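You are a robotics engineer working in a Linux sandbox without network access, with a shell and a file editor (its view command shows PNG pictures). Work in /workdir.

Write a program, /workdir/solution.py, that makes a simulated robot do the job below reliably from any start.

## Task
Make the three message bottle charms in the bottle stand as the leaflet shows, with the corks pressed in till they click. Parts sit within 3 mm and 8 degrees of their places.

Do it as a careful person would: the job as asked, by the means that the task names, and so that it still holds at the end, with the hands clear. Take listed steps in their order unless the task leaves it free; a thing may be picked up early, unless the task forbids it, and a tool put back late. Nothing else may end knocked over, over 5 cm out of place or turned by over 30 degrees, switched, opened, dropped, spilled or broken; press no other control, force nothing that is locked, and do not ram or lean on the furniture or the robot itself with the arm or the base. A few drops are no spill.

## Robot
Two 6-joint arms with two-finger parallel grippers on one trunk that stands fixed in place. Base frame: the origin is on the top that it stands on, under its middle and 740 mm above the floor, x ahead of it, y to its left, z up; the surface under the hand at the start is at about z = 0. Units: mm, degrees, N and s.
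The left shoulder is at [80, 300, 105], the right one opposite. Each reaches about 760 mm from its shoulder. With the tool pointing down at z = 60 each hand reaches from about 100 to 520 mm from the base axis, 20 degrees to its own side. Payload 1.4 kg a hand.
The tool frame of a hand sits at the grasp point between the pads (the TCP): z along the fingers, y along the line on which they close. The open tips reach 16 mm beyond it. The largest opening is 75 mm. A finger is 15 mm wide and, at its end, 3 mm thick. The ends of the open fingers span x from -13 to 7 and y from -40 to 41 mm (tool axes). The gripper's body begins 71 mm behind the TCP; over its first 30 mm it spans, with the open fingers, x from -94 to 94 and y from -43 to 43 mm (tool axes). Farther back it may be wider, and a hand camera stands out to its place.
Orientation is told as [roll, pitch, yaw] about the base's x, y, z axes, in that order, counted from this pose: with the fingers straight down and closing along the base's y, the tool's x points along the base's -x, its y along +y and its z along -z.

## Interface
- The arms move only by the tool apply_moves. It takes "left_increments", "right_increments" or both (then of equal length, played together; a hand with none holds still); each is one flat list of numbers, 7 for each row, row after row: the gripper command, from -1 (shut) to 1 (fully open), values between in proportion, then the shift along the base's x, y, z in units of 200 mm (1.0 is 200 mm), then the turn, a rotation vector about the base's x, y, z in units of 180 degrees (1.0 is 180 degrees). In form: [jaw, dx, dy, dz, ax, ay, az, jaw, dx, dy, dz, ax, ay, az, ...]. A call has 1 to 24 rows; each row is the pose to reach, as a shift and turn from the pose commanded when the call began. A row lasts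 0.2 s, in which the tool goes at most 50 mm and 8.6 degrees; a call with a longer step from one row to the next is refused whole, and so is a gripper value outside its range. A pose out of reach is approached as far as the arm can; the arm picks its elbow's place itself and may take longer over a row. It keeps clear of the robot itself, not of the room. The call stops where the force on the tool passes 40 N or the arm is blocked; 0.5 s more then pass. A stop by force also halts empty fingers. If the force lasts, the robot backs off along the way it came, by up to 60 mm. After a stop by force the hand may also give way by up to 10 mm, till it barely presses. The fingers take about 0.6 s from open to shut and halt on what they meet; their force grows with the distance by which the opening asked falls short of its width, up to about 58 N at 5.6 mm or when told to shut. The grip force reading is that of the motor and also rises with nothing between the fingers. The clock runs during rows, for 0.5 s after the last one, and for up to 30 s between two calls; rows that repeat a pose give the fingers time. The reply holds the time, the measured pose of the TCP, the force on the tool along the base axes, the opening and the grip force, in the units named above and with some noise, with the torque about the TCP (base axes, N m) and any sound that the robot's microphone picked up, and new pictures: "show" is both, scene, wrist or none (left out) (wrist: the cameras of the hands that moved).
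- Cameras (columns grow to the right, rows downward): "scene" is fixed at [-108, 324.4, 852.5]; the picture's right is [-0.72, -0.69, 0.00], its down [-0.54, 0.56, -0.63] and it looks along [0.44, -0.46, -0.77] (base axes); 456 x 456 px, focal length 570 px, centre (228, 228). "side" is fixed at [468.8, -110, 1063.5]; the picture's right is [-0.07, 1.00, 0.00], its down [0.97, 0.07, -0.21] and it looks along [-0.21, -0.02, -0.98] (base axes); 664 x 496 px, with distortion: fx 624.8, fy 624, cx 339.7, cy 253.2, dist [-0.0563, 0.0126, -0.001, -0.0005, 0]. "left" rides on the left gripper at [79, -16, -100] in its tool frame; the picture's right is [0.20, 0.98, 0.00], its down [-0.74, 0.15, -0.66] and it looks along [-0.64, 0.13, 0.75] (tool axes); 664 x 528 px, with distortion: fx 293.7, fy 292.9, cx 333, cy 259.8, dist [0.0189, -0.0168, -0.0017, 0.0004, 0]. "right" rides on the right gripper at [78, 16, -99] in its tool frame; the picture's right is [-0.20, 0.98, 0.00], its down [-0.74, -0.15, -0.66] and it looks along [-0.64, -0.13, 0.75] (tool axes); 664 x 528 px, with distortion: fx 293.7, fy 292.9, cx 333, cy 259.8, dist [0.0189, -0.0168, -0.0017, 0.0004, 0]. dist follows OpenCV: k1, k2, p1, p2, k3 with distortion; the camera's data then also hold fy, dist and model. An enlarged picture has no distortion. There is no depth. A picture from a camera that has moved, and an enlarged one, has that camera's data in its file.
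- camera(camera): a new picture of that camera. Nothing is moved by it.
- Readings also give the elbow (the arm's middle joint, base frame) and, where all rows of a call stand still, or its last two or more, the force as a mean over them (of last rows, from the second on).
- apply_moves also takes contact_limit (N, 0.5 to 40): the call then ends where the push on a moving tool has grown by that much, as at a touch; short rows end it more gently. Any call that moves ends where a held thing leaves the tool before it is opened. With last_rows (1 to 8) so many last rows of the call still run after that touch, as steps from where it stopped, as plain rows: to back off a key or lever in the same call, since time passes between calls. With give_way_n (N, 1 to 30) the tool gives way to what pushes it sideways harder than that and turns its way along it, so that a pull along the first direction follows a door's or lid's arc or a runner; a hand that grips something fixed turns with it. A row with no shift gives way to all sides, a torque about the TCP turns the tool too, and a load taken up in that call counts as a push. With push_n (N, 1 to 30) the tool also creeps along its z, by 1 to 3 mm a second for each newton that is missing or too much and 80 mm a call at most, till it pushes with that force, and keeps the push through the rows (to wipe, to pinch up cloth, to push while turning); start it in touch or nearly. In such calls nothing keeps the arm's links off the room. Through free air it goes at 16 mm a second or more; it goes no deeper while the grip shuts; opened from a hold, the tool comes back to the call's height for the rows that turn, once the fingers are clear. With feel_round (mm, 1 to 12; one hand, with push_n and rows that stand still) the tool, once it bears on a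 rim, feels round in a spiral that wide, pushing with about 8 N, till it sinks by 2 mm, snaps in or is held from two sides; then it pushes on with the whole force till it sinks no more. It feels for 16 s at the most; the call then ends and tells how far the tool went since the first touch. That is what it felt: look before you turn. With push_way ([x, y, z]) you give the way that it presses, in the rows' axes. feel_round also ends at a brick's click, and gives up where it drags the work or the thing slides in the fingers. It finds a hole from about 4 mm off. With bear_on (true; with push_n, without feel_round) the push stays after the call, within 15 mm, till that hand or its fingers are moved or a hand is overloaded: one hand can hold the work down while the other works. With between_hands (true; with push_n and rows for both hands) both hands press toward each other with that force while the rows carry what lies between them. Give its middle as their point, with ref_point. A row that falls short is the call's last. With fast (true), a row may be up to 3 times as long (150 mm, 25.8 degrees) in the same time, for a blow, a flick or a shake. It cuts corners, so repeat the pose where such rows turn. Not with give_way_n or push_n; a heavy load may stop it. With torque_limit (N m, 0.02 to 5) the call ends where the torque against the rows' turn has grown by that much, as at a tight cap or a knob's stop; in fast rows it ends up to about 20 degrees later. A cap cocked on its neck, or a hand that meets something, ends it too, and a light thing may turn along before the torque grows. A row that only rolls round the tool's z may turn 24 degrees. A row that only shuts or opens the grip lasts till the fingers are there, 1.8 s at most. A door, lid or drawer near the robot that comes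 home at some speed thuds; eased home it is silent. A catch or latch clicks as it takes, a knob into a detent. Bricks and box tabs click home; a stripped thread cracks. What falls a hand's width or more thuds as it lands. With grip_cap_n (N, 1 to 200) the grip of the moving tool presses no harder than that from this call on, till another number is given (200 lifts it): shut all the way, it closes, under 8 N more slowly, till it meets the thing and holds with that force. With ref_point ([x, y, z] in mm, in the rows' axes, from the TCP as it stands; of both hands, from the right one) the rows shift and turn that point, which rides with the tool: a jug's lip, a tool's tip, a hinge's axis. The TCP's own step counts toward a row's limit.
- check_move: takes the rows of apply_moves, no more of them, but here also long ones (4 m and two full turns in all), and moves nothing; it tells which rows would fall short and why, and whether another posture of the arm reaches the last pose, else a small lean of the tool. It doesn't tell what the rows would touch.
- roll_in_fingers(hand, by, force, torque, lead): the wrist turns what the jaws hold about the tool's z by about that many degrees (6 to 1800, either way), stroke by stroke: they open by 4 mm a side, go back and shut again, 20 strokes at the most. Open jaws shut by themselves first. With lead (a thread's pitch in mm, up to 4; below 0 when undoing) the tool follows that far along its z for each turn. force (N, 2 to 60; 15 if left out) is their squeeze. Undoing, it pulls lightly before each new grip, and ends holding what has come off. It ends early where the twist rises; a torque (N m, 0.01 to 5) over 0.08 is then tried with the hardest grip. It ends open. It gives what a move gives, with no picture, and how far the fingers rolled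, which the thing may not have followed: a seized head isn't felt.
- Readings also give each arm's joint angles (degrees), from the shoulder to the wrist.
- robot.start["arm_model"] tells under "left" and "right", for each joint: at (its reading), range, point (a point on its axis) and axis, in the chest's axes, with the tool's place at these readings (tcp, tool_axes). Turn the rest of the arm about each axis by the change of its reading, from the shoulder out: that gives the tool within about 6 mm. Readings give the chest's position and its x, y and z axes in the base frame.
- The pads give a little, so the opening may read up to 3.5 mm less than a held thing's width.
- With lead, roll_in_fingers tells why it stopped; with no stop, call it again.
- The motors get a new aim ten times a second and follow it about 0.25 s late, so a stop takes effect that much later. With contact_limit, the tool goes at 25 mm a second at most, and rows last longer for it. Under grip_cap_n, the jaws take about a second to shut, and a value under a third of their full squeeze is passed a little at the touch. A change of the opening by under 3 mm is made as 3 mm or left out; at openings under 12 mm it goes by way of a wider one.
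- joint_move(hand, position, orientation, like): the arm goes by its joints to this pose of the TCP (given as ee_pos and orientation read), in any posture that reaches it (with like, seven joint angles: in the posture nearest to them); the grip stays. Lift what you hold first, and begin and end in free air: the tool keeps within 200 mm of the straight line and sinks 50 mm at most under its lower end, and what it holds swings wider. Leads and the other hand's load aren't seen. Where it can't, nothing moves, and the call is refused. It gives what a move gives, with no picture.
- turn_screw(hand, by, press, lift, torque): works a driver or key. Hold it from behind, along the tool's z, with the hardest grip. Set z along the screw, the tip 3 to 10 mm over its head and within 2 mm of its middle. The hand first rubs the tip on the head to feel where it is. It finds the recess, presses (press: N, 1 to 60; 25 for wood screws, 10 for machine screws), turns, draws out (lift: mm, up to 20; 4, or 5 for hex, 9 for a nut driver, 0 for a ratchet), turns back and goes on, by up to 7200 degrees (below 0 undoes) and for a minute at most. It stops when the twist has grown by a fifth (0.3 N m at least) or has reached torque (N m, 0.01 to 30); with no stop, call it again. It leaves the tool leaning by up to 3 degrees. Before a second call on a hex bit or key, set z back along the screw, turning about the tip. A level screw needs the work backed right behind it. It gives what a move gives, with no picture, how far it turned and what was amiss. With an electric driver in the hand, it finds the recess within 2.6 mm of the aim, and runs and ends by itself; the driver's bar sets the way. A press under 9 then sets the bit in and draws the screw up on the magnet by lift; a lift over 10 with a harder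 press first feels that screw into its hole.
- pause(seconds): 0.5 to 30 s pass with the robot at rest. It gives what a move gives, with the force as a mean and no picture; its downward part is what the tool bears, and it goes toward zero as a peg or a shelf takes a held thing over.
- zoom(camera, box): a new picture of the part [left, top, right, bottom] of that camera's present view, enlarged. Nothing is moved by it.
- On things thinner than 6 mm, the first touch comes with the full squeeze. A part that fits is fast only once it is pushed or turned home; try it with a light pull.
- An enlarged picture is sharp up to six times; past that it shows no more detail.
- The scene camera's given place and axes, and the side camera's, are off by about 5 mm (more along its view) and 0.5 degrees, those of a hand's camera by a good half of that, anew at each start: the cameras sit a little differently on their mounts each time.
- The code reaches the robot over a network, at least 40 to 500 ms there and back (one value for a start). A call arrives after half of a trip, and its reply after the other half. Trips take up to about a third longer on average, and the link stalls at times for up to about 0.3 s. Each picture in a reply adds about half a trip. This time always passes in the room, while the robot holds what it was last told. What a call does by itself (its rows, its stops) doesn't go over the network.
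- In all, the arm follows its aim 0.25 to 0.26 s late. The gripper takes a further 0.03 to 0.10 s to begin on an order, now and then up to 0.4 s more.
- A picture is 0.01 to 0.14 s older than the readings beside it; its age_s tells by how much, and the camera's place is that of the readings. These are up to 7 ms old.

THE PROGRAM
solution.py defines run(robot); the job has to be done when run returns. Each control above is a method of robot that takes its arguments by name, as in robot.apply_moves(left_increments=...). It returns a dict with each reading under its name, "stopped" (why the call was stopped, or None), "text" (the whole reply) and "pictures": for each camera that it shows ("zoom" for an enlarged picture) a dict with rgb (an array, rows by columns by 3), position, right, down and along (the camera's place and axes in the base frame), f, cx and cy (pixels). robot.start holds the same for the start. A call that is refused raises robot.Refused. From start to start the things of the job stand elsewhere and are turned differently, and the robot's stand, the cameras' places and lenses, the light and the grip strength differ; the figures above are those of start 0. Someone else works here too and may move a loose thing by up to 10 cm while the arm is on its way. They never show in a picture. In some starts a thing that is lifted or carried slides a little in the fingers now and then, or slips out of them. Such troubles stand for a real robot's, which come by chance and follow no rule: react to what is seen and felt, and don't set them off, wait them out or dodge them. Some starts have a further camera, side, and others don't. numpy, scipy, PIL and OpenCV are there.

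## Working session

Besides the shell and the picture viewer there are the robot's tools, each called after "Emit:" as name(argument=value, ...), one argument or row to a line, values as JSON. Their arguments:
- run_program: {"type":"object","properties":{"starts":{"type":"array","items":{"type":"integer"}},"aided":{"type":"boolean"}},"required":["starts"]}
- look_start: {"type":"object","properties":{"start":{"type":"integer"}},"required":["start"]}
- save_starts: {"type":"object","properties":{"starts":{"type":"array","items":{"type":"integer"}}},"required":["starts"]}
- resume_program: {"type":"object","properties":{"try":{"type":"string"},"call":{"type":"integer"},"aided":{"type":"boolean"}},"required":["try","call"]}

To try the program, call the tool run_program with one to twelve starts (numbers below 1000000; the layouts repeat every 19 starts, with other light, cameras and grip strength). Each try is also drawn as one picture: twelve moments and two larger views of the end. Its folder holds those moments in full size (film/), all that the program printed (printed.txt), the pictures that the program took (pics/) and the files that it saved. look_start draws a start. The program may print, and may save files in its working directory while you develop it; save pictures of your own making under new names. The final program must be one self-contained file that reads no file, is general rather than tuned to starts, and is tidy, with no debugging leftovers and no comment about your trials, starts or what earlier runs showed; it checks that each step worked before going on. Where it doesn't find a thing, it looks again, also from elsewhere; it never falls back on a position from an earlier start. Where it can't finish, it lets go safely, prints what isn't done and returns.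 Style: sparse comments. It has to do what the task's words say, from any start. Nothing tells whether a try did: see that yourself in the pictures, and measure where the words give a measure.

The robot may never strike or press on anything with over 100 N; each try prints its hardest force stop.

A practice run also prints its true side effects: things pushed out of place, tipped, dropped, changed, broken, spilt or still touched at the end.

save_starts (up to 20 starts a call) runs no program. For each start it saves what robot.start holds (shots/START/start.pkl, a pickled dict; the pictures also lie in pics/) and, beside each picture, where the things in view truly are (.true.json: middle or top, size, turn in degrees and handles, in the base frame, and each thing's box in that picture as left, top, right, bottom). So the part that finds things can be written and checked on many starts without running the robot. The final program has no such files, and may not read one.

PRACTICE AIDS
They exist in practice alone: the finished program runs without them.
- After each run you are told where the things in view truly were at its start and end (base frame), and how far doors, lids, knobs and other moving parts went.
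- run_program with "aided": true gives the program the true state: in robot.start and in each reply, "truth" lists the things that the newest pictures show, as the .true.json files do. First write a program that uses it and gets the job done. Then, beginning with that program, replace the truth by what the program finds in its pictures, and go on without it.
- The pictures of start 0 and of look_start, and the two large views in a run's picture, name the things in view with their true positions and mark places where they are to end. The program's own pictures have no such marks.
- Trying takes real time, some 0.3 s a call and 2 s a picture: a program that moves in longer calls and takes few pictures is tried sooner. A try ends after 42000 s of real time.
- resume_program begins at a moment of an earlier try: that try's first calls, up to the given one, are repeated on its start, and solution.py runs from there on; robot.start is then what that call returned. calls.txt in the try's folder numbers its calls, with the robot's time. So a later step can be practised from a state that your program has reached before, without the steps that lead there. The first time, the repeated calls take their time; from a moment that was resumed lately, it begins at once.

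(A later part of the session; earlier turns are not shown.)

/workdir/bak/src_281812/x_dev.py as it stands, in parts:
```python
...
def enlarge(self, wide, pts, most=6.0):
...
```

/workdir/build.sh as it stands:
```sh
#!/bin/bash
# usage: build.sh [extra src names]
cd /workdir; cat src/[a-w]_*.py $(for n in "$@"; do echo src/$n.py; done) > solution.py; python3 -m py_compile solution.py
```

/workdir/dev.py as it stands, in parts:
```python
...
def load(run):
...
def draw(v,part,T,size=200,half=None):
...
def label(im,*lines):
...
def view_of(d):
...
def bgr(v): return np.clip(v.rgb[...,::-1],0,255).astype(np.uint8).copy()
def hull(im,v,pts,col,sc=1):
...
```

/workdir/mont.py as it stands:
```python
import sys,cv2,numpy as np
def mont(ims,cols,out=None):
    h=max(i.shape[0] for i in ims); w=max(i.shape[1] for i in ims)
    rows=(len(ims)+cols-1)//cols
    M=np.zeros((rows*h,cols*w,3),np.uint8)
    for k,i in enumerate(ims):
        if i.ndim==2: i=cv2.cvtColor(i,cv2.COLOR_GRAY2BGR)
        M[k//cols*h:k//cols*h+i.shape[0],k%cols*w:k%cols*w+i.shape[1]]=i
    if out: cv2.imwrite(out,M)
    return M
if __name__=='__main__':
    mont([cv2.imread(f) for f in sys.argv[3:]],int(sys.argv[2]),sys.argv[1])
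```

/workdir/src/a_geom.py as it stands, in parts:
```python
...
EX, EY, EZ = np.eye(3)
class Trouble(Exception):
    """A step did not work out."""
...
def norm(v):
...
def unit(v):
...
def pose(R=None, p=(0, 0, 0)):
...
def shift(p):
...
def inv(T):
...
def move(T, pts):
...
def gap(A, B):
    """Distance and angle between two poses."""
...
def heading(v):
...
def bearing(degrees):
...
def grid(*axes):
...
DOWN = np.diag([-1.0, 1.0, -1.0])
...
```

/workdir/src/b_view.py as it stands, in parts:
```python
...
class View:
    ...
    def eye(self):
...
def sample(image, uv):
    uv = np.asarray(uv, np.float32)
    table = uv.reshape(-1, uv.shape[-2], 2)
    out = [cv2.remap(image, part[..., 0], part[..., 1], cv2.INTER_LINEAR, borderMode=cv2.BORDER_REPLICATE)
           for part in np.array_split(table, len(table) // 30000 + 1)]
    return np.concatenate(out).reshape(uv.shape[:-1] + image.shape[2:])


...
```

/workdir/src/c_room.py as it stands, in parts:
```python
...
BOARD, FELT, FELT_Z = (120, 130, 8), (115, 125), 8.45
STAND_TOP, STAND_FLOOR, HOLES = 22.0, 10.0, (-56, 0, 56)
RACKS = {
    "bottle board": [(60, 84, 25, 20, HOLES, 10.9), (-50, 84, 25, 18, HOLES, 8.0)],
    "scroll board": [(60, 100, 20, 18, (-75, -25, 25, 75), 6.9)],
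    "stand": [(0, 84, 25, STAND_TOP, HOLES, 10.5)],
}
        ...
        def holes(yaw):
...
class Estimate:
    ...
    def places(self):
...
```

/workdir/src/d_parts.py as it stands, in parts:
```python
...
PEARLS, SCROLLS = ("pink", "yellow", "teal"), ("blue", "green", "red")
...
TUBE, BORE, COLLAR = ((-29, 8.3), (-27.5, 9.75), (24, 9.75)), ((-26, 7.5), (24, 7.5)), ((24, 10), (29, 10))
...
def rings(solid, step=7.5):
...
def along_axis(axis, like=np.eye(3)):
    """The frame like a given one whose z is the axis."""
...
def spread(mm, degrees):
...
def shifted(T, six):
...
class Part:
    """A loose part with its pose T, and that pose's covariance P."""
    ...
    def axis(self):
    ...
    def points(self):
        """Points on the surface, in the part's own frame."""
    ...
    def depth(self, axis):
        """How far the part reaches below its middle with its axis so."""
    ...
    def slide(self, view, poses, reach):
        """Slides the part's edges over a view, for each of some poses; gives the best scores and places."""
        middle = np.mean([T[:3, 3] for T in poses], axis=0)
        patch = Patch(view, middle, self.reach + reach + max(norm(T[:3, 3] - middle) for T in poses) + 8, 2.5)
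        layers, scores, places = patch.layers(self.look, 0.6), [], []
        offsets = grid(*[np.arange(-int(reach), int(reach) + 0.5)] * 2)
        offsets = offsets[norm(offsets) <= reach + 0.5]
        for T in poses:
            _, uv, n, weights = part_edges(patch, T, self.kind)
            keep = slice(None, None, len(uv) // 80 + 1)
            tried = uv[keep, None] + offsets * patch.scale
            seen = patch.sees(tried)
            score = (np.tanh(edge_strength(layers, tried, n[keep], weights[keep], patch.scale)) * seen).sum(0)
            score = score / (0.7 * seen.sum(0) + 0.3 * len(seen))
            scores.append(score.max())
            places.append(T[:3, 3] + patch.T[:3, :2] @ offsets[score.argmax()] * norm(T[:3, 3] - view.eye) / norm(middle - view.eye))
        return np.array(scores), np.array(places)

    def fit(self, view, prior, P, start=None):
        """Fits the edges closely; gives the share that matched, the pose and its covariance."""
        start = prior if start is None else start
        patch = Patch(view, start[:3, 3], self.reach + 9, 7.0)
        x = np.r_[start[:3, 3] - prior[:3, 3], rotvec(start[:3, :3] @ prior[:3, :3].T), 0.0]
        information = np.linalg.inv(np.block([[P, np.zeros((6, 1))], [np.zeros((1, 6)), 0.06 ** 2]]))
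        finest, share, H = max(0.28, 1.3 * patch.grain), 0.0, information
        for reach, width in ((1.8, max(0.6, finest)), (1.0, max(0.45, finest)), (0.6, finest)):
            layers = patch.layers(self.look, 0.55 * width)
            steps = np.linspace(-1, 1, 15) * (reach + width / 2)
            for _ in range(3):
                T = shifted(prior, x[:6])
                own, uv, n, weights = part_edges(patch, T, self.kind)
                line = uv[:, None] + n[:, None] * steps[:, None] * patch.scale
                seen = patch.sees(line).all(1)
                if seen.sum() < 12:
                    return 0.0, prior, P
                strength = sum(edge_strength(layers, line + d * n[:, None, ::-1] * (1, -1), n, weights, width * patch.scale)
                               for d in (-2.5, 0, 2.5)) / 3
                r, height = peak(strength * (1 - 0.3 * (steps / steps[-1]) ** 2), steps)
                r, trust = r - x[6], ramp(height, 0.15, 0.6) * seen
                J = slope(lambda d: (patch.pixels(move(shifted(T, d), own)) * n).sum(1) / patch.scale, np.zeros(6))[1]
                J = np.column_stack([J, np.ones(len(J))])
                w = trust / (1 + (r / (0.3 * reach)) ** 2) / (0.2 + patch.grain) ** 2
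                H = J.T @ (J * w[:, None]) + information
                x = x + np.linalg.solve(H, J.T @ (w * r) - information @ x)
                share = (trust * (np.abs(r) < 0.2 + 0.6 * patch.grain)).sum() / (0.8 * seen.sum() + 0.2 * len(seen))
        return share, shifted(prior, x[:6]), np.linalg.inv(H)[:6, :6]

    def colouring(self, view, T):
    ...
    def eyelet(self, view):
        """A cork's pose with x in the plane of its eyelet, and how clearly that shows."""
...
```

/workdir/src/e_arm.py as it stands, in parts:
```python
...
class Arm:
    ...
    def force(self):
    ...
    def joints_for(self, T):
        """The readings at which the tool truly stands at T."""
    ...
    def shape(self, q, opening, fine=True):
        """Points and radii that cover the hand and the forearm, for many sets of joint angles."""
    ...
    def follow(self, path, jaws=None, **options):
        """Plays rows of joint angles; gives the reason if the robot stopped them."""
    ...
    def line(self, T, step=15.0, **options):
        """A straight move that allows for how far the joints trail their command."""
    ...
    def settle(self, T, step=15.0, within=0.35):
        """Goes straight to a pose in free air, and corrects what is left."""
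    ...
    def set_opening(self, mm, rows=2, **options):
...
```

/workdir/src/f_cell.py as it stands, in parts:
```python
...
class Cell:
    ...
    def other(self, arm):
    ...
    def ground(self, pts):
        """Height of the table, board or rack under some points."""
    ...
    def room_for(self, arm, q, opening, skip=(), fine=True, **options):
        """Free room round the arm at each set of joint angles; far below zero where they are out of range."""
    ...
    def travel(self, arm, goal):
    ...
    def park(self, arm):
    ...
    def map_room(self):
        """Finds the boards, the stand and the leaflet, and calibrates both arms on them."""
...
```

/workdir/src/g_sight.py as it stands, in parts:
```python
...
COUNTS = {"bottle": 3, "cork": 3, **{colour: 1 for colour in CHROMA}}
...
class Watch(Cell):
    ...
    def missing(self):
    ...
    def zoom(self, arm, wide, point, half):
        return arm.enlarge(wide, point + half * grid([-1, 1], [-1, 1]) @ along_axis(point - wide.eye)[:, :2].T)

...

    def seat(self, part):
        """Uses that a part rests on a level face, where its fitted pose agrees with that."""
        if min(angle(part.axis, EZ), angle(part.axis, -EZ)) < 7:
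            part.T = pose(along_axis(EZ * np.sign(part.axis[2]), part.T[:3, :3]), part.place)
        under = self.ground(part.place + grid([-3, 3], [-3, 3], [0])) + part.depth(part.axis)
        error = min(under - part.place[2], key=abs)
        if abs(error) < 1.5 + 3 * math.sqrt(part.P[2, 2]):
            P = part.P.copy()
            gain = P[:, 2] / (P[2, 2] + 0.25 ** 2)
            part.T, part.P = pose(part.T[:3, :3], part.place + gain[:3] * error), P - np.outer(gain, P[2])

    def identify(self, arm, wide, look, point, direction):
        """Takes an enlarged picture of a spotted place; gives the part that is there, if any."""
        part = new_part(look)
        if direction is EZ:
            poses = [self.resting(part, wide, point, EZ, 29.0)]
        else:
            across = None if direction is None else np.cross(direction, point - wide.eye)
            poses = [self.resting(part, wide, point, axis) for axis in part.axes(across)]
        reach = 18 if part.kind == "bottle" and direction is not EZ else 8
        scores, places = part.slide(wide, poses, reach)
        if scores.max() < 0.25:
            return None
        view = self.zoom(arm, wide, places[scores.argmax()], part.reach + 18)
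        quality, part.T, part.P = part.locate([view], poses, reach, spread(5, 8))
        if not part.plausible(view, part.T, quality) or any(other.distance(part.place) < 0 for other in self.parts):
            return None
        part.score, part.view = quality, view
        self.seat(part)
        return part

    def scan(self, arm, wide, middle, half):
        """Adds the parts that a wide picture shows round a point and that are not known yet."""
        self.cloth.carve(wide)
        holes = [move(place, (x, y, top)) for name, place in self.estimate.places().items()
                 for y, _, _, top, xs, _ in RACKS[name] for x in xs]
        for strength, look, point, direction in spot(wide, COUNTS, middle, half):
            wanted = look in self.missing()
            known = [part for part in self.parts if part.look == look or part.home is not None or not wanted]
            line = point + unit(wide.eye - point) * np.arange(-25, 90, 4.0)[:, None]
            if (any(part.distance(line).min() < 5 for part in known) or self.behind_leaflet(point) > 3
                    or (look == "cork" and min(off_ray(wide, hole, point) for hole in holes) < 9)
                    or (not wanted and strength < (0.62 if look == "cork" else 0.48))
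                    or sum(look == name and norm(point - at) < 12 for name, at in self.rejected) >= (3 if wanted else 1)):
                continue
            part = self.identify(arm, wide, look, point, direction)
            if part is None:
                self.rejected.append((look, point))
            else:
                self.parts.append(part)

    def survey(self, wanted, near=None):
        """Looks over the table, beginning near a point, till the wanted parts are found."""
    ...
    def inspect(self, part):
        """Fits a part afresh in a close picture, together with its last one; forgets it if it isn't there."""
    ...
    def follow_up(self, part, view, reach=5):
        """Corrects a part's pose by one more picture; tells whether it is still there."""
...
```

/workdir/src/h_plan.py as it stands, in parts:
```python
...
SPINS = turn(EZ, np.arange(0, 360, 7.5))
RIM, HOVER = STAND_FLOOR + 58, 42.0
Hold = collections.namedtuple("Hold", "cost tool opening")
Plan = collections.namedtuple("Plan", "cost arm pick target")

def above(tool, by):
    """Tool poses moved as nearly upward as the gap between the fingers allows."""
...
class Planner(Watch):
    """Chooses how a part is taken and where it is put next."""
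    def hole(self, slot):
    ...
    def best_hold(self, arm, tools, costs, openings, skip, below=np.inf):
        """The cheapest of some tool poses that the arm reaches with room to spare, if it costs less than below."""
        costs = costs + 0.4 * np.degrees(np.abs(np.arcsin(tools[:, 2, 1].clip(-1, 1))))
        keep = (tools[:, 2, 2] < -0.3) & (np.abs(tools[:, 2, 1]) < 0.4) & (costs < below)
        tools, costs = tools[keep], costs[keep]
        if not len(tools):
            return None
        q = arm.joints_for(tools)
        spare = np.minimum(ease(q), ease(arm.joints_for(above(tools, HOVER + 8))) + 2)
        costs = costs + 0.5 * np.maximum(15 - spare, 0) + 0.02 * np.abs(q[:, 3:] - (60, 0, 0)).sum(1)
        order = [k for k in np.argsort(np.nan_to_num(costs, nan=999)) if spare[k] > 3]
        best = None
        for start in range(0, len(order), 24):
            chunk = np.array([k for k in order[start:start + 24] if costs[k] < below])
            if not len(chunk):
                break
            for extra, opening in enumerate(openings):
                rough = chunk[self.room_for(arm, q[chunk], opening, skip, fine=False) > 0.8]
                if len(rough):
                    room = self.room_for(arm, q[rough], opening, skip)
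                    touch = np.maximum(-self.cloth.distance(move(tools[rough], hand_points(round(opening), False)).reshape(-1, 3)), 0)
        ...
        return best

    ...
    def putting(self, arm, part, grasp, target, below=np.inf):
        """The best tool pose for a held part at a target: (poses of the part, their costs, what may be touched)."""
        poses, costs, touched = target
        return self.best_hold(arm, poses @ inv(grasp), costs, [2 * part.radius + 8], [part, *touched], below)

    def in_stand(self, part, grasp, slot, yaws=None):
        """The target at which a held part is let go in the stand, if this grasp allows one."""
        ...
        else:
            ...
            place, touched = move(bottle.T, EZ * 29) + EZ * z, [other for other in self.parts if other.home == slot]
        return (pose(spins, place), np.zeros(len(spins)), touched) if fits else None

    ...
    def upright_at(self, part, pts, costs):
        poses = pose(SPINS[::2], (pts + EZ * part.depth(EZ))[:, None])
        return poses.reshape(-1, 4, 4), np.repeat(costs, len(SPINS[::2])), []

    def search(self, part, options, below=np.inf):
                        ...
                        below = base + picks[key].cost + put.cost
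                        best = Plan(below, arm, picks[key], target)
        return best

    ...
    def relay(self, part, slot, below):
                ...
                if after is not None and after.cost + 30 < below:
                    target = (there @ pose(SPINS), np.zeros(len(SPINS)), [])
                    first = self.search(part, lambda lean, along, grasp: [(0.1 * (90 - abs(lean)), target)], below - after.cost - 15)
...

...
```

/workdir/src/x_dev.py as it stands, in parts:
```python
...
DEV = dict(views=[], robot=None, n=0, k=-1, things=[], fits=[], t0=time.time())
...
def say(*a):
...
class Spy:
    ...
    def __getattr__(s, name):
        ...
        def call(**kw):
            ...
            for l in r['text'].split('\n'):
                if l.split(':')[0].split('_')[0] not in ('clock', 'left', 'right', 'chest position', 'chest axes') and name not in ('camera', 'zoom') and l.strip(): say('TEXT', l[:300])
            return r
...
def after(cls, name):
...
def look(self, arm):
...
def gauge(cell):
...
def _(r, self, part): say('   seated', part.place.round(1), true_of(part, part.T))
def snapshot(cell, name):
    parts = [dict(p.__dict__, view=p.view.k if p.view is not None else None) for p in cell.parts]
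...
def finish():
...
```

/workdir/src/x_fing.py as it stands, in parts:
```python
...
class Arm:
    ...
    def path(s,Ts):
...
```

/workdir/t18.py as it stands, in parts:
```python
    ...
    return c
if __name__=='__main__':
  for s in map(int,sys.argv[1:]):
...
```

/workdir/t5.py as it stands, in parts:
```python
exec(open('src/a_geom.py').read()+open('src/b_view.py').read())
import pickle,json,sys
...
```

```bash
cd /workdir; tail -12 runs/010_start33/log.txt | cut -c1-200; grep -v TEXT runs/010_start29/log.txt | tail -n +11 | cut -c1-170; grep TEXT runs/010_start29/log.txt | head -3
cat > fits.py <<'E'
# montage of a run's fits: fits.py run [first last | tag]
from dev import *
def show(run,pick):
    V=load(run); F=pickle.load(open(f'runs/{run}/fits.pkl','rb')); ims=[]
    for i,f in enumerate(F):
        if pick(i,f):
            p=Part(f['kind'],f['colour'],f['T']); ims.append(label(draw(view_of(V[f['view']]),p,f['T'],196),f"{run[4:].replace('start','')} f{i} {f['tag']} {p.look}",f['text'][:28]))
    return ims
if __name__=='__main__':
    ims=[]; cond=eval('lambda i,f: '+sys.argv[1])
    for run in sys.argv[2:]: ims+=show(os.path.basename(run),cond)
    mont(ims[:60],10 if len(ims)>10 else len(ims),'v/a.png'); print(len(ims))
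E
```

```text
  File "solution.py", line 789, in slide
    score = (np.tanh(edge_strength(layers, tried, n[keep], weights[keep], patch.scale)) * seen).sum(0)
                     ~~~~~~~~~~~~~^^^^^^^^^^^^^^^^^^^^^^^^^^^^^^^^^^^^^^^^^^^^^^^^^^^^
  File "solution.py", line 711, in edge_strength
    step = sample(layers, uv - n[:, None] * width) - sample(layers, uv + n[:, None] * width)
           ~~~~~~^^^^^^^^^^^^^^^^^^^^^^^^^^^^^^^^^
  File "solution.py", line 247, in sample
    out = [cv2.remap(image, part[..., 0], part[..., 1], cv2.INTER_LINEAR, borderMode=cv2.BORDER_REPLICATE)
           ~~~~~~~~~^^^^^^^^^^^^^^^^^^^^^^^^^^^^^^^^^^^^^^^^^^^^^^^^^^^^^^^^^^^^^^^^^^^^^^^^^^^^^^^^^^^^^^
cv2.error: OpenCV(4.12.0) /io/opencv/modules/imgproc/src/imgwarp.cpp:1703: error: (-215:Assertion failed) !_map1.empty() in function 'remap'


[27 57s] look v10 right [-30.   8.  -7.  75.  19. -27.] ['sc'] inno [0.63 0.08]
[28 60s] seen f0 pink pearl [ 381.8 -603.7   13.3] [-0.    0.01  1.  ] q0.95 c1.00 m0.027 k0.0 err [ 1.5 -0.9 -1.7] tilt 1/0
[28 60s]    seated [ 380.8 -602.9   14.9] err [ 0.4 -0.1 -0.1] tilt 0/0
[29 61s] seen f1 yellow pearl [ 301.7 -493.6    9.5] [-0.01 -0.01  1.  ] q0.95 c0.98 m0.112 k0.0 err [ 2.  -0.6 -5.5] tilt 1/0
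[29 61s]    seated [ 299.8 -492.9   14.9] err [ 0.1  0.1 -0.1] tilt 0/0
[30 61s] seen f2 teal pearl [ 253.4 -453.9    9.3] [-0.02 -0.01  1.  ] q0.95 c0.98 m0.026 k0.0 err [ 0.8  0.  -5.7] tilt 1/0
[30 61s]    seated [ 252.4 -454.1   14.9] err [-0.2 -0.1 -0.1] tilt 0/0
[31 63s] seen f3 green scroll [ 427.1 -685.1   15.2] [ 0.   -0.01  1.  ] q0.78 c1.00 m0.063 k0.0 err [ 0.6 -0.2  0.2] tilt 0/0
[31 63s]    seated [ 427.3 -685.2   15. ] err [ 0.8 -0.4  0. ] tilt 0/0
[32 66s] seen f4 purple scroll [ 347.3 -584.8   26.4] [-0.02  0.01  1.  ] q0.67 c1.00 m0.026 k0.0 err [-1.4  1.3  3.4] tilt 1/0
[32 66s]    seated [ 343.9 -581.8   32.9] err [-4.8  4.3  9.9] tilt 0/0
[33 67s] seen f5 red scroll [ 291.4 -577.6   22.2] [ 0.01 -0.01  1.  ] q0.87 c1.00 m0.177 k0.0 err [ 0.5 -0.7 -0.8] tilt 1/0
[33 67s]    seated [ 291.  -577.    23.4] err [ 0.1 -0.2  0.4] tilt 0/0
[34 69s] NOT f6 cork [ 336.1 -593.    28.1] [0.51 0.86 0.02] q0.15 c0.60 m0.005 k-1.0 err [-118.9 -384.6   18.1] tilt 89/90
[35 70s] seen f7 blue scroll [ 300.3 -452.9   24.7] [-0.01 -0.01  1.  ] q0.78 c1.00 m0.010 k0.0 err [-0.3  0.1  1.7] tilt 1/0
[35 70s]    seated [ 300.7 -452.9   23.5] err [0.1 0.1 0.5] tilt 0/0
[37 73s] look v19 right [-18.  -9.   5.  76.  -1. -46.] ['bo', 'sc', 'st'] inno [0.47 0.31]
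[38 79s] NOT f8 bottle [444.4 -77.6   9.2] [ 0.93  0.36 -0.06] q0.32 c0.75 m0.030 k0.0 err [ -2.3   8.5 -12.8] tilt 93/62
[39 81s] NOT f9 cork [ 336.2 -467.9   30.9] [ 0.02 -0.1  -0.99] q0.32 c0.60 m0.005 k0.0 err [-118.8 -259.6   20.9] tilt 174/90
[41 84s] look v22 right [ 10.  -3.  -2.  80. -10. -19.] ['bo'] inno [0.47 0.11]
[42 87s] seen f10 cork [ 454.1 -208.4   11.3] [0.71 0.7  0.01] q0.94 c0.98 m0.076 k0.0 err [-0.9 -0.1  1.3] tilt 89/90
[42 87s]    seated [ 455.4 -208.     9.9] err [ 0.4  0.4 -0.1] tilt 89/90
[43 89s] seen f11 cork [411.9 -24.   19.7] [ 0.81  0.59 -0.  ] q0.93 c0.96 m0.086 k0.0 err [-1.1 -0.6  1.7] tilt 90/90
[43 89s]    seated [413.1 -22.5  18.2] err [0.  0.9 0.2] tilt 90/90
[44 91s] NOT f12 cork [381.7 105.1  13.5] [ 1.    0.03 -0.  ] q0.23 c0.18 m0.013 k-0.8 err [-31.3 128.5  -4.5] tilt 90/90
[45 93s] seen f13 cork [ 253.5 -147.1   19. ] [ 0.4  -0.92  0.  ] q0.92 c0.90 m0.058 k1.0 err [-0.8 -1.2  1. ] tilt 90/90
[45 93s]    seated [ 253.6 -146.7   18.2] err [-0.7 -0.8  0.2] tilt 90/90
[46 97s] NOT f14 bottle [408.6 109.3  14.1] [ 0.98  0.18 -0.03] q0.33 c0.22 m0.023 k0.0 err [ 92.6  84.5 -22.9] tilt 92/0
[47 102s] seen f15 bottle [315.2  23.9  38.4] [-0. -0.  1.] q0.78 c0.91 m0.007 k0.7 err [-0.9 -0.9  1.4] tilt 0/0
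[47 102s]    seated [315.6  25.1  37.5] err [-0.5  0.4  0.5] tilt 0/0
[48 106s] seen f16 bottle [447.5 -84.8  21.4] [ 0.83 -0.18  0.53] q0.56 c0.88 m0.041 k1.0 err [ 0.9  1.4 -0.6] tilt 58/62
[48 106s]    seated [446.1 -85.9  22.8] err [-0.5  0.3  0.8] tilt 58/62
[51 112s] look v30 left [-51.  18. -22.  74.   4. -46.] ['bo', 'st'] inno [1.74 0.13]
[52 115s] NOT f17 cork [ 245.2 -228.1   12.5] [ 0.98 -0.17  0.08] q0.20 c0.60 m0.021 k-1.0 err [ -9.  -81.9  -5.5] tilt 85/90
[53 117s] NOT f18 cork [325.3 192.9  14. ] [-0.95  0.3  -0.04] q0.04 c0.25 m0.061 k-2.0 err [-87.6 216.4  -4. ] tilt 92/90
[54 121s] seen f19 bottle [463.3 -56.9  11. ] [ 0.98 -0.21 -0.  ] q0.63 c0.80 m0.010 k1.0 err [-0.8  0.7  1. ] tilt 90/90
[54 121s]    seated [464.2 -57.   10.1] err [0.1 0.6 0.1] tilt 90/90
[56 124s] look v34 left [-32.   8. -12.  77.  -2. -42.] ['bo'] inno [0.21 0.1 ]
[56 125s] missing []
[59 130s] look v35 right [11. 14.  3. 57.  7. 84.] ['sc', 'st'] inno [0.48 0.12]
[60 131s] seen f20 cork [ 455.1 -208.    10.1] [0.71 0.71 0.02] q1.00 c0.97 m0.052 k1.0 err [0.1 0.3 0.1] tilt 89/90
[60 131s]    seated [ 455.3 -208.     9.9] err [ 0.2  0.4 -0.1] tilt 89/90
[62 135s] look v37 right [33.  7. 11. 81.  5. 96.] ['bo', 'sc', 'st'] inno [0.51 0.26]
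[63 137s] seen f21 cork [ 253.6 -146.9   18.6] [ 0.41 -0.91  0.  ] q0.93 c1.00 m0.067 k0.4 err [-0.7 -0.5  0.6] tilt 90/90
[63 137s]    seated [ 253.6 -146.8   18.3] err [-0.6 -0.4  0.3] tilt 90/90
[65 140s] look v39 right [ 29.  22. -11.  66.  10. 103.] ['bo', 'st'] inno [2.   0.27]
[66 143s] seen f22 bottle [445.5 -86.1  23.2] [ 0.84 -0.15  0.51] q0.61 c0.78 m0.020 k0.6 err [-1.   0.   1.2] tilt 59/62
[66 143s]    seated [445.9 -85.9  22.7] err [-0.6  0.2  0.7] tilt 59/62
[68 146s] look v41 right [ 31.  30. -19.  67.  11. 105.] ['bo', 'st'] inno [0.8  0.07]
[69 148s] seen f23 bottle [463.9 -57.6   8.8] [ 0.98 -0.18  0.06] q0.69 c0.77 m0.012 k0.8 err [-0.1 -0.2 -1.2] tilt 86/90
[69 148s]    seated [462.3 -57.2  10.8] err [-1.7  0.2  0.8] tilt 86/90
[71 151s] look v43 right [ 40.  25. -14.  69.  11. 114.] ['bo'] inno [0.8  0.16]
[72 153s] seen f24 cork [412.9 -22.6  18.3] [0.81 0.59 0.01] q1.01 c0.98 m0.057 k1.0 err [0.3 0.8 0.3] tilt 90/90
[72 153s]    seated [413.  -22.6  18.3] err [0.3 0.8 0.3] tilt 90/90
[74 156s] look v45 right [ 52.  27. -23.  82.  10. 113.] ['bo'] inno [0.2  0.07]
[75 158s] seen f25 bottle [315.4  24.9  37.7] [ 0. -0.  1.] q0.84 c0.52 m0.008 k1.0 err [-0.1  0.4  0.7] tilt 0/0
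[75 158s]    seated [315.5  25.1  37.6] err [-0.1  0.6  0.6] tilt 0/0
[1 1s] TEXT left joints allow a turn about the tool's z of: [130.0, -130.0]
[2 4s] TEXT right joints allow a turn about the tool's z of: [10.0, -240.0]
[4 13s] TEXT right joints allow a turn about the tool's z of: [10.0, -170.0]
```

```bash
cd /workdir; grep -B12 "in slide" runs/010_start33/log.txt | cut -c1-150 | head -30; python3 - <<'E'
s=open('src/g_sight.py').read()
a=s.index('    def seat(self'); b=s.index('    def identify(')
s=s[:a]+'''    def holes(self):
        """The mouth, radius and floor height of every hole."""
        return [(move(place, (x, y, top)), radius, STAND_FLOOR if name == "stand" else BOARD[2])
                for name, place in self.estimate.places().items() for y, _, _, top, xs, radius in RACKS[name] for x in xs]

    def seat(self, part):
        """Uses that a part stands or lies on a level face, where its fitted pose agrees with that."""
        def impose(k, error, doubt):
            gain = part.P @ k / (k @ part.P @ k + doubt ** 2)
            part.T, part.P = shifted(part.T, gain * error), part.P - np.outer(gain, k @ part.P)

        ends = self.ground(move(part.T, np.outer([-0.7, 0, 0.7], EZ * part.reach)))
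        if abs(part.axis[2]) > 0.993:
            for k in (0, 1):
                impose(np.eye(6)[3 + k], np.degrees(np.cross(part.axis, EZ * np.sign(part.axis[2]))[k]), 0.05)
        elif abs(part.axis[2]) < 0.09 and np.ptp(ends) < 1:
            impose(np.r_[0, 0, 0, unit(np.cross(EZ, part.axis))], np.degrees(part.axis[2]), 0.3)
        pts = move(part.T, part.points())
        low = pts[pts[:, 2] < pts[:, 2].min() + 1.0].mean(0)
        heights = list(self.ground(low + grid([-3, 3], [-3, 3], [0])) + part.depth(part.axis))
        for mouth, radius, floor in self.holes():
            if norm((part.place - mouth)[:2]) < 6 and part.axis[2] > 0.99:
                heights += [floor + part.depth(EZ)] if radius > part.radius else [mouth[2] + 6] * (part.kind == "cork")
        error = min(np.array(heights) - part.place[2], key=abs)
        if abs(error) < 1.5 + 3 * math.sqrt(part.P[2, 2]):
            impose(np.eye(6)[2], error, 0.25)

'''+s[b:]
s=s.replace('''        holes = [move(place, (x, y, top)) for name, place in self.estimate.places().items()
                 for y, _, _, top, xs, _ in RACKS[name] for x in xs]
''','''        holes = [mouth for mouth, _, _ in self.holes()]
''')
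open('src/g_sight.py','w').write(s)
s=open('src/h_plan.py').read()
s=s.replace("        costs = costs + 0.5 * np.maximum(15 - spare, 0) + 0.02 * np.abs(q[:, 3:] - (60, 0, 0)).sum(1)\n",
"""        costs = costs + 0.5 * np.maximum(15 - spare, 0) + 0.02 * np.abs(q[:, 3:] - (60, 0, 0)).sum(1)
        if arm.held is not None:
            costs = costs + np.minimum(1.5 * np.abs(q - arm.joints_for(above(arm.tool, -HOVER))).max(1), 12)
""")
open('src/h_plan.py','w').write(s)
s=open('src/x_dev.py').read()
s=s.replace("and l.strip():","and l.strip() and 'joints allow' not in l:")
open('src/x_dev.py','w').write(s)
E
cat > src/i_job.py <<'E'


# ---------------------------------------------------------------- handling parts

SQUEEZE = {"bottle": 20, "pearl": 14, "scroll": 10, "cork": 25}
COLOURS = {"bottle": [None] * 3, "pearl": PEARLS, "scroll": SCROLLS, "cork": [None] * 3}
ENTRY = {"bottle": 12.0, "pearl": 2.0, "scroll": 16.0, "cork": 8.0}


class Job(Planner):
    """Makes the charms."""

    def pick(self, part, plan):
        arm, in_part = plan.arm, inv(part.T) @ plan.pick.tool
        self.park(self.other(arm))
        arm.set_opening(plan.pick.opening)
        self.travel(arm, arm.joints_for(above(plan.pick.tool, HOVER)))
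        wide = self.look(arm)
        if not self.follow_up(part, self.zoom(arm, wide, part.place, part.reach + 12)):
            raise Trouble(f"the {part} does not show where it was")
        self.seat(part)
        self.scan(arm, wide, part.place, 130)
        tool = part.T @ in_part
        if self.room_for(arm, arm.joints_for(tool), plan.pick.opening, [part])[0] < 0:
            raise Trouble(f"no room to take the {part}")
        arm.settle(above(tool, 16), within=1.0)
        arm.settle(tool, 5.0)
        arm.set_opening(0, grip_cap_n=SQUEEZE[part.kind])
        if not -4 < arm.opening - 2 * part.radius < 2:
            raise Trouble(f"the fingers missed the {part}")
        grasp = inv(arm.tool) @ part.T
        R = DOWN if part.kind == "pearl" else along_axis(unit(grasp[:3, 2] * (1, 0, 1)), grasp[:3, :3])
        arm.held, arm.grasp = part, pose(R, grasp[:3, 3] * (1, 0, 1))
        arm.settle(above(arm.tool, HOVER), 10.0, within=5.0)

    def measure(self, arm, slot=None):
        """Looks at the held part, and at the bottle that it is meant for."""
        part = arm.held
        if arm.opening < 2 * part.radius - 6:
            raise Trouble(f"the {part} has left the fingers")
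        wide = self.look(arm)
        self.gauge(arm, self.zoom(arm, wide, move(arm.tool, arm.grasp[:3, 3]), part.reach + 14))
        if part.kind == "cork" and slot is not None:
            part.T, clear = part.eyelet(self.last_zoom)
            arm.grasp = inv(arm.tool) @ part.T

    def carry(self, arm, target, slot=None):
        """Brings the held part over a target, as measured there; gives the tool's pose at the target."""
        part = arm.held
        for k in range(4):
            aim = target()
            hold = None if aim is None else self.putting(arm, part, arm.grasp, aim)
            if hold is None:
                break
            far, turned = gap(above(hold.tool, HOVER), arm.tool)
            if k and far < 12 and turned < 9:
                return hold.tool
            self.travel(arm, arm.joints_for(above(hold.tool, HOVER)))
            self.measure(arm, slot)
        raise Trouble(f"the {part} sits badly in the fingers")

    def let_go(self, arm):
        part, tool = arm.held, arm.tool
        part.T, part.P = tool @ arm.grasp, spread(1.0, 2.0)
        arm.set_opening(2 * part.radius + 8)
        arm.held = None
        arm.settle(above(tool, HOVER), 8.0, within=5.0)

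    def set_down(self, arm, target):
        part = arm.held
        tool = self.carry(arm, lambda: target)
        arm.settle(above(tool, 8), 10.0)
        arm.line(tool, 3.0)
        self.let_go(arm)
        if not self.follow_up(part, self.zoom(arm, self.look(arm), part.place, part.reach + 12)):
            raise Trouble(f"the {part} did not stay as it was set down")
        self.seat(part)

    def insert(self, arm, slot):
        part = arm.held

        def target():
            along = self.estimate["stand"][2] + np.array([0, 180.0])
            return self.in_stand(part, arm.grasp, slot, along if part.kind == "cork" else None)

        tool = self.carry(arm, target, slot)
        goal = tool @ arm.grasp
        arm.settle(shift(EZ * (ENTRY[part.kind] + 5)) @ tool, 10.0)
        self.measure(arm, slot)
        tool = goal @ inv(arm.grasp)
        arm.settle(shift(EZ * (ENTRY[part.kind] + 2)) @ tool, 3.0, within=0.25)
        if part.kind == "cork":
            self.press(arm, tool)
        else:
            arm.line(tool, 2.5)
        self.let_go(arm)
        part.home, self.installed[part.kind, slot] = slot, part
        if part.kind != "bottle":
            z = {"pearl": -19.5, "scroll": 2.0, "cork": 35.0}[part.kind]
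            part.T = self.installed["bottle", slot].T @ shift(EZ * z)
        view = self.zoom(arm, self.look(arm), self.hole(slot) + EZ * 38, 50)
        if self.follow_up(part, view):
            if part.kind == "bottle":
                self.seat(part)

    def press(self, arm, tool):
        arm.set_opening(0, grip_cap_n=200)
        for up in (6, 4, 3, 2, 1, 0, -1, -2, -3):
            if arm.follow([arm.joints_for(shift(EZ * up) @ tool)] * 3):
                break
            say("press", up, (arm.tool[:3, 3] - tool[:3, 3]).round(2), arm.force)

    def install(self, kind, slot):
        colour = COLOURS[kind][slot]
        loose = [part for part in self.parts if (part.kind, part.colour) == (kind, colour) and part.home is None]
        if not loose:
            self.survey([colour or kind], self.last_seen)
            raise Trouble(f"no loose {colour or ''} {kind} was known")
        part = min(loose, key=lambda part: norm(part.place - self.hole(slot)) - 300 * part.axis[2])
        self.inspect(part)
        for _ in range(4):
            plan = self.plan(part, slot)
            if plan is None:
                raise Trouble(f"no way to take the {part}")
            self.pick(part, plan)
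            if plan.target is None:
                return self.insert(plan.arm, slot)
            self.set_down(plan.arm, plan.target)
        raise Trouble(f"the {part} did not get to the stand")
E
python3 - <<'E'
s=open('/workdir/src/h_plan.py').read()
s=s.replace("best = Plan(below, arm, picks[key], target)","best = Plan(below, arm, picks[key], None if target.final else target)")
s=s.replace('''Plan = collections''','''Target = collections.namedtuple("Target", "poses costs touched final")
Plan = collections''')
s=s.replace('''        """The best tool pose for a held part at a target: (poses of the part, their costs, what may be touched)."""
        poses, costs, touched = target
        return self.best_hold(arm, poses @ inv(grasp), costs, [2 * part.radius + 8], [part, *touched], below)''','''        return self.best_hold(arm, target.poses @ inv(grasp), target.costs, [2 * part.radius + 8], [part, *target.touched], below)''')
s=s.replace("return (pose(spins, place), np.zeros(len(spins)), touched) if fits else None","return Target(pose(spins, place), np.zeros(len(spins)), touched, True) if fits else None")
s=s.replace("return poses.reshape(-1, 4, 4), np.repeat(costs, len(SPINS[::2])), []","return Target(poses.reshape(-1, 4, 4), np.repeat(costs, len(SPINS[::2])), [], False)")
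s=s.replace("target = (there @ pose(SPINS), np.zeros(len(SPINS)), [])","target = Target(there @ pose(SPINS), np.zeros(len(SPINS)), [], False)")
open('/workdir/src/h_plan.py','w').write(s)
s=open('/workdir/src/g_sight.py').read()
s=s.replace("        return arm.enlarge(wide, point + half * grid([-1, 1], [-1, 1]) @ along_axis(point - wide.eye)[:, :2].T)",
"        self.last_zoom = arm.enlarge(wide, point + half * bearing(np.arange(0, 360, 30.0)) @ along_axis(point - wide.eye).T)\n        return self.last_zoom")
open('/workdir/src/g_sight.py','w').write(s)
s=open('/workdir/src/x_dev.py').read()
s=s.replace("def snapshot(",'''@after(Arm, 'line')
def _(r, arm, T, step=15.0, **k): say('  line', arm.hand, 'left', (arm.tool[:3, 3] - T[:3, 3]).round(2), '%.2f' % gap(arm.tool, T)[1], 'trail', (arm.aim - arm.q).round(2), 'F', arm.force.round(1), 'w', arm.opening)
@after(Arm, 'set_opening')
def _(r, arm, mm, *a, **k): say('  jaw', mm, k, arm.opening, arm.reply[arm.hand + '_grasp_force'])
@after(Part, 'eyelet')
def _(r, part, view): say('  eyelet', heading(r[0][:3, 0]).round(1), '%.2f' % r[1])
_plan = Planner.plan
def plan(self, part, slot, relay=True):
    t = time.time(); p = _plan(self, part, slot, relay)
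    if relay:
        if p is None: say('PLAN', part, 'NONE'); snapshot(self, 'noplan%d' % DEV['n'])
        else:
            g = inv(p.pick.tool) @ part.T
            say('PLAN', part, part.place.round(), part.axis.round(2), p.arm.hand, 'home' if p.target is None else 'up' if p.target.poses[0][2, 2] > .9 else 'relay', 'cost %.0f' % p.cost, 'at', g[:3, 3].round(1), 'lean %.0f' % np.degrees(np.arctan2(-g[0, 2], -g[2, 2])), 'open', p.pick.opening, '%.0fs' % (time.time() - t))
    return p
Planner.plan = plan
def snapshot(''')
open('/workdir/src/x_dev.py','w').write(s)
E
cat > src/x_exp.py <<'E'

def run(robot):
    robot=Spy(robot)
    try:
        cell=Job(robot); cell.map_room()
        cell.survey(COUNTS)
        say('missing',cell.missing()); snapshot(cell,'state')
        for kind in ('bottle','pearl','scroll','cork'):
            for slot in range(3):
                cell.install(kind,slot); say('DONE',kind,slot); snapshot(cell,'s_%s%d'%(kind,slot))
    except Exception:
        say(traceback.format_exc()); print('CRASH')
    finish()
E
./build.sh x_dev x_exp && echo ok
```

```text
    ~~~~~~~~~~~^^^^^^^^
  File "solution.py", line 1548, in survey
    self.scan(arm, wide, wide.eye, 420)
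    ~~~~~~~~~^^^^^^^^^^^^^^^^^^^^^^^^^^
  File "solution.py", line 1528, in scan
    part = self.identify(arm, wide, look, point, direction)
  File "solution.py", line 1507, in identify
    quality, part.T, part.P = part.locate([view], poses, reach, spread(5, 8))
                              ~~~~~~~~~~~^^^^^^^^^^^^^^^^^^^^^^^^^^^^^^^^^^^^
  File "solution.py", line 885, in locate
    score = (share + self.slide(view, [fitted[0]], 1)[0][0]) / 2 + 0.1 * self.marks(view, fitted[0])
                     ~~~~~~~~~~^^^^^^^^^^^^^^^^^^^^^^
  File "solution.py", line 789, in slide
ok
```

```bash
cd /workdir; python3 - <<'E'
s=open('src/d_parts.py').read()
s=s.replace('''                x = x + np.linalg.solve(H, J.T @ (w * r) - information @ x)
''','''                x = x + np.linalg.solve(H, J.T @ (w * r) - information @ x)
                if not norm(prior[:3, 3] + x[:3] - start[:3, 3]) < 30:
                    return 0.0, prior, P
''')
s=s.replace('''            keep = slice(None, None, len(uv) // 80 + 1)
''','''            keep = slice(None, None, len(uv) // 80 + 1)
''')
s=s.replace("score = score / (0.7 * seen.sum(0) + 0.3 * len(seen))","score = score / (0.7 * seen.sum(0) + 0.3 * len(seen) + 1e-6)")
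open('src/d_parts.py','w').write(s)
s=open('src/b_view.py').read()
s=s.replace('''    table = uv.reshape(-1, uv.shape[-2], 2)
''','''    if not uv.size:
        return np.zeros(uv.shape[:-1] + image.shape[2:], np.float32)
    table = uv.reshape(-1, uv.shape[-2], 2)
''')
open('src/b_view.py','w').write(s)
E
./build.sh x_dev x_exp && echo ok
```

```text
ok
```

Emit:
run_program(
  starts=[21,27],
  aided=true,
)

```text
start 21: the program ran to its end; ended at 116 s after 73 calls; force stops 0; side effects: vial is still touched; picture: runs/011_start21/film.png
truly, at the start (base frame, mm): charm bottle middle [326.0, 74.0, 37.0], turned -165.0 degrees; pink glass pearl middle [342.0, -504.0, 15.0], turned -151.0 degrees; blue paper scroll middle [372.0, -457.0, 23.0], turned -111.0 degrees; charm bottle middle [395.0, 163.0, 37.0], turned 124.0 degrees; yellow glass pearl middle [449.0, -421.0, 15.0], turned 20.0 degrees; green paper scroll middle [463.0, -318.0, 15.0], turned 128.0 degrees; charm bottle middle [344.0, -77.0, 29.0], turned -30.0 degrees; teal glass pearl middle [441.0, -563.0, 15.0], turned -48.0 degrees; red paper scroll middle [459.0, -378.0, 23.0], turned 135.0 degrees; cork stopper middle [442.0, 5.0, 18.0], turned -48.0 degrees; cork stopper middle [527.0, 93.0, 10.0], turned 157.0 degrees; cork stopper middle [316.0, 160.0, 18.0], turned -78.0 degrees; floral fabric middle [387.0, 330.0, 24.0], its own corners [[320.0, 420.0, 5.0], [261.0, 324.0, 0.0], [400.0, 241.0, 26.0], [510.0, 243.0, 1.0]], 23% lying open; black glass pearl middle [303.0, -430.0, 18.0], turned -89.0 degrees; scroll board middle [353.0, -455.0, 9.0], turned -89.0 degrees; purple paper scroll middle [413.0, -479.0, 23.0], turned -89.0 degrees
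truly, at the end (base frame, mm): charm bottle middle [326.0, 74.0, 37.0], turned -165.0 degrees; pink glass pearl middle [342.0, -504.0, 15.0], turned -151.0 degrees; blue paper scroll middle [372.0, -457.0, 23.0], turned -111.0 degrees; charm bottle middle [395.0, 163.0, 37.0], turned 124.0 degrees; yellow glass pearl middle [449.0, -421.0, 15.0], turned 20.0 degrees; green paper scroll middle [463.0, -318.0, 15.0], turned 128.0 degrees; charm bottle middle [316.0, -196.0, 80.0], turned -51.0 degrees; teal glass pearl middle [441.0, -563.0, 15.0], turned -48.0 degrees; red paper scroll middle [459.0, -378.0, 23.0], turned 135.0 degrees; cork stopper middle [442.0, 5.0, 18.0], turned -48.0 degrees; cork stopper middle [527.0, 93.0, 10.0], turned 157.0 degrees; cork stopper middle [316.0, 160.0, 18.0], turned -78.0 degrees; bottle stand middle [317.0, -197.0, 11.0], turned -90.0 degrees; black glass pearl middle [303.0, -430.0, 18.0], turned -89.0 degrees; bottle charm leaflet middle [603.0, -183.0, 133.0], turned -88.0 degrees; scroll board middle [353.0, -455.0, 9.0], turned -89.0 degrees
CRASH

start 27: the program ran to its end; ended at 135 s after 74 calls; force stops 0; side effects: vial is still touched; picture: runs/011_start27/film.png
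truly, at the start (base frame, mm): charm bottle middle [368.0, 173.0, 37.0], turned 60.0 degrees; pink glass pearl middle [464.0, -457.0, 15.0], turned -78.0 degrees; blue paper scroll middle [450.0, -416.0, 23.0], turned -54.0 degrees; charm bottle middle [532.0, 105.0, 10.0], turned 84.0 degrees; yellow glass pearl middle [442.0, -319.0, 7.0], turned -149.0 degrees; green paper scroll middle [499.0, -581.0, 15.0], turned -15.0 degrees; charm bottle middle [353.0, 33.0, 37.0], turned 103.0 degrees; teal glass pearl middle [486.0, -370.0, 15.0], turned -55.0 degrees; red paper scroll middle [446.0, -362.0, 23.0], turned 32.0 degrees; cork stopper middle [370.0, -37.0, 18.0], turned 35.0 degrees; cork stopper middle [478.0, 21.0, 18.0], turned 164.0 degrees; cork stopper middle [316.0, -43.0, 18.0], turned -93.0 degrees; floral fabric middle [387.0, 330.0, 24.0], its own corners [[320.0, 420.0, 5.0], [261.0, 324.0, 0.0], [400.0, 241.0, 26.0], [510.0, 243.0, 1.0]], 23% lying open; bottle stand middle [317.0, -197.0, 11.0], turned -90.0 degrees; black glass pearl middle [307.0, -427.0, 18.0], turned -90.0 degrees; scroll board middle [357.0, -452.0, 9.0], turned -90.0 degrees
truly, at the end (base frame, mm): charm bottle middle [368.0, 173.0, 37.0], turned 60.0 degrees; pink glass pearl middle [464.0, -457.0, 15.0], turned -78.0 degrees; charm bottle middle [532.0, 105.0, 10.0], turned 84.0 degrees; yellow glass pearl middle [442.0, -319.0, 7.0], turned -149.0 degrees; green paper scroll middle [499.0, -581.0, 15.0], turned -15.0 degrees; charm bottle middle [315.0, -138.0, 78.0], turned 92.0 degrees; teal glass pearl middle [486.0, -370.0, 15.0], turned -55.0 degrees; red paper scroll middle [446.0, -362.0, 23.0], turned 32.0 degrees; cork stopper middle [370.0, -37.0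, 18.0], turned 14.0 degrees; cork stopper middle [478.0, 21.0, 18.0], turned 97.0 degrees; cork stopper middle [316.0, -43.0, 18.0], turned -19.0 degrees; bottle stand middle [317.0, -197.0, 11.0], turned -90.0 degrees; bottle board middle [363.0, 57.0, 10.0], turned -90.0 degrees; black glass pearl middle [307.0, -427.0, 18.0], turned -90.0 degrees; bottle charm leaflet middle [624.0, -183.0, 133.0], turned -90.0 degrees; floral fabric middle [387.0, 330.0, 24.0], its own corners [[320.0, 420.0, 5.0], [261.0, 324.0, 0.0], [400.0, 241.0, 26.0], [510.0, 243.0, 1.0]], 23% lying open
CRASH
```

```bash
cd /workdir; sed -n '/missing/,$p' runs/011_start21/log.txt | cut -c1-190; echo; sed -n '/missing/,$p' runs/011_start27/log.txt | tail -22 | cut -c1-190
```

```text
[54 100s] missing []
[57 104s] look v34 right [ 38.  23. -13.  77.  10.  50.] ['bo', 'sc', 'st'] inno [0.92 0.25]
[58 105s] seen f20 bottle [348.8 -78.   29.8] [ 0. -0.  1.] q0.84 c0.46 m0.010 k1.0 err [ 0.6 18.9  0.8] tilt 0/0
[58 105s]    seated [349.  -77.7  29.2] err [ 0.8 19.3  0.2] tilt 0/0
[58 106s] PLAN bottle [349. -78.  29.] [0. 0. 1.] right home cost 2 at [ 3.3  0.  26.7] lean 10 open 33.5 0s
[59 107s]   jaw 33.5 {} 34.1 0.0
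[61 109s] look v36 right [38. 21. -4. 64. -0. -2.] ['bo'] inno [0.55 0.09]
[62 110s] follow f21 bottle [349.  -78.   29.7] [0. 0. 1.]  err [ 0.8 18.9  0.7] tilt 0/0
[62 110s]    seated [349.4 -77.8  29.2] err [ 1.3 19.1  0.2] tilt 0/0
[63 111s]   line right left [0.42 1.09 1.65] 0.47 trail [-0.15 -0.2   0.62 -0.43 -0.33 -0.09] F [1.5 0.9 0.7] w 34.1
[64 111s]   line right left [-1.02 -0.52 -1.55] 0.26 trail [-0.22  0.01 -0.02  0.02 -0.39  0.09] F [ 0.9  1.1 -0.1] w 34.1
[65 112s]   line right left [-0.79 -0.53 -1.24] 0.16 trail [-0.17  0.19 -0.55  0.4  -0.3  -0.01] F [-1.5 -0.2 -0.3] w 34.1
[66 113s]   line right left [0.9  0.82 3.74] 0.20 trail [-0.14  0.19  0.33 -0.35 -0.2  -0.11] F [-0.1  0.4  0.5] w 34.1
[67 114s]   line right left [-0.52 -0.24 -0.96] 0.14 trail [-0.13  0.18  0.11 -0.21 -0.1  -0.14] F [0.2 0.4 0.4] w 34.1
[68 114s]   line right left [-0.1  -0.34 -0.86] 0.18 trail [-0.02  0.12 -0.   -0.12  0.   -0.2 ] F [-2.1 -0.9 -0.7] w 34.1
[69 116s]   jaw 0 {'grip_cap_n': 20} 18.9 16.7
[70 117s]   line right left [-0.39 -0.17 -3.69] 0.50 trail [-0.1  -0.21 -0.48  0.41 -0.   -0.18] F [ 0.2  0.2 -1.5] w 18.9
[72 120s] look v38 right [22.  2. 17. 62.  1.  3.] ['bo', 'sc', 'st'] inno [0.36 0.06]
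[73 121s] Traceback (most recent call last):
  File "solution.py", line 2047, in run
    cell.install(kind,slot); say('DONE',kind,slot); snapshot(cell,'s_%s%d'%(kind,slot))
    ~~~~~~~~~~~~^^^^^^^^^^^
  File "solution.py", line 1937, in install
    return self.insert(plan.arm, slot)
           ~~~~~~~~~~~^^^^^^^^^^^^^^^^
  File "solution.py", line 1896, in insert
    tool = self.carry(arm, target, slot)
  File "solution.py", line 1869, in carry
    self.measure(arm, slot)
    ~~~~~~~~~~~~^^^^^^^^^^^
  File "solution.py", line 1852, in measure
    self.gauge(arm, self.zoom(arm, wide, move(arm.tool, arm.grasp[:3, 3]), part.reach + 14))
    ~~~~~~~~~~^^^^^^^^^^^^^^^^^^^^^^^^^^^^^^^^^^^^^^^^^^^^^^^^^^^^^^^^^^^^^^^^^^^^^^^^^^^^^^
  File "solution.py", line 1977, in h
    t = time.time(); r = f(*a, **k); DEV['dt'] = time.time() - t; g(r, *a, **k); return r
                         ~^^^^^^^^^
  File "solution.py", line 1628, in gauge
    raise Trouble(f"the {part} does not show in the fingers")
<run_path>.Trouble: the bottle does not show in the fingers


[74 135s] Traceback (most recent call last):
  File "solution.py", line 2047, in run
    cell.install(kind,slot); say('DONE',kind,slot); snapshot(cell,'s_%s%d'%(kind,slot))
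    ~~~~~~~~~~~~^^^^^^^^^^^
  File "solution.py", line 1937, in install
    return self.insert(plan.arm, slot)
           ~~~~~~~~~~~^^^^^^^^^^^^^^^^
  File "solution.py", line 1896, in insert
    tool = self.carry(arm, target, slot)
  File "solution.py", line 1869, in carry
    self.measure(arm, slot)
    ~~~~~~~~~~~~^^^^^^^^^^^
  File "solution.py", line 1852, in measure
    self.gauge(arm, self.zoom(arm, wide, move(arm.tool, arm.grasp[:3, 3]), part.reach + 14))
    ~~~~~~~~~~^^^^^^^^^^^^^^^^^^^^^^^^^^^^^^^^^^^^^^^^^^^^^^^^^^^^^^^^^^^^^^^^^^^^^^^^^^^^^^
  File "solution.py", line 1977, in h
    t = time.time(); r = f(*a, **k); DEV['dt'] = time.time() - t; g(r, *a, **k); return r
                         ~^^^^^^^^^
  File "solution.py", line 1628, in gauge
    raise Trouble(f"the {part} does not show in the fingers")
<run_path>.Trouble: the bottle does not show in the fingers
```

```bash
cd /workdir; cat > t19.py <<'E'
from dev import *
ims=[]
for run in ('011_start21','011_start27'):
    V=load(run); d=V[-1]; v=view_of(d); im=bgr(v); T=v.T@inv(d['lens'])@d['grasp']
    for s in (TUBE,COLLAR): hull(im,v,move(T,rings(s)),(0,0,255))
    im[v.free==0]=im[v.free==0]//2+np.uint8([60,0,0])
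    ims+=[bgr(view_of(V[-2])),im]; print(d['grasp'].round(2))
mont(ims,4,'v/a.png')
E
python3 t19.py
```

```text
[[-0.78 -0.6  -0.18  3.14]
 [-0.61  0.79  0.   -0.  ]
 [ 0.14  0.11 -0.98 25.47]
 [ 0.    0.    0.    1.  ]]
[[-0.7  -0.7  -0.17  1.96]
 [-0.71  0.71  0.    0.  ]
 [ 0.12  0.12 -0.99 24.73]
 [ 0.    0.    0.    1.  ]]
```

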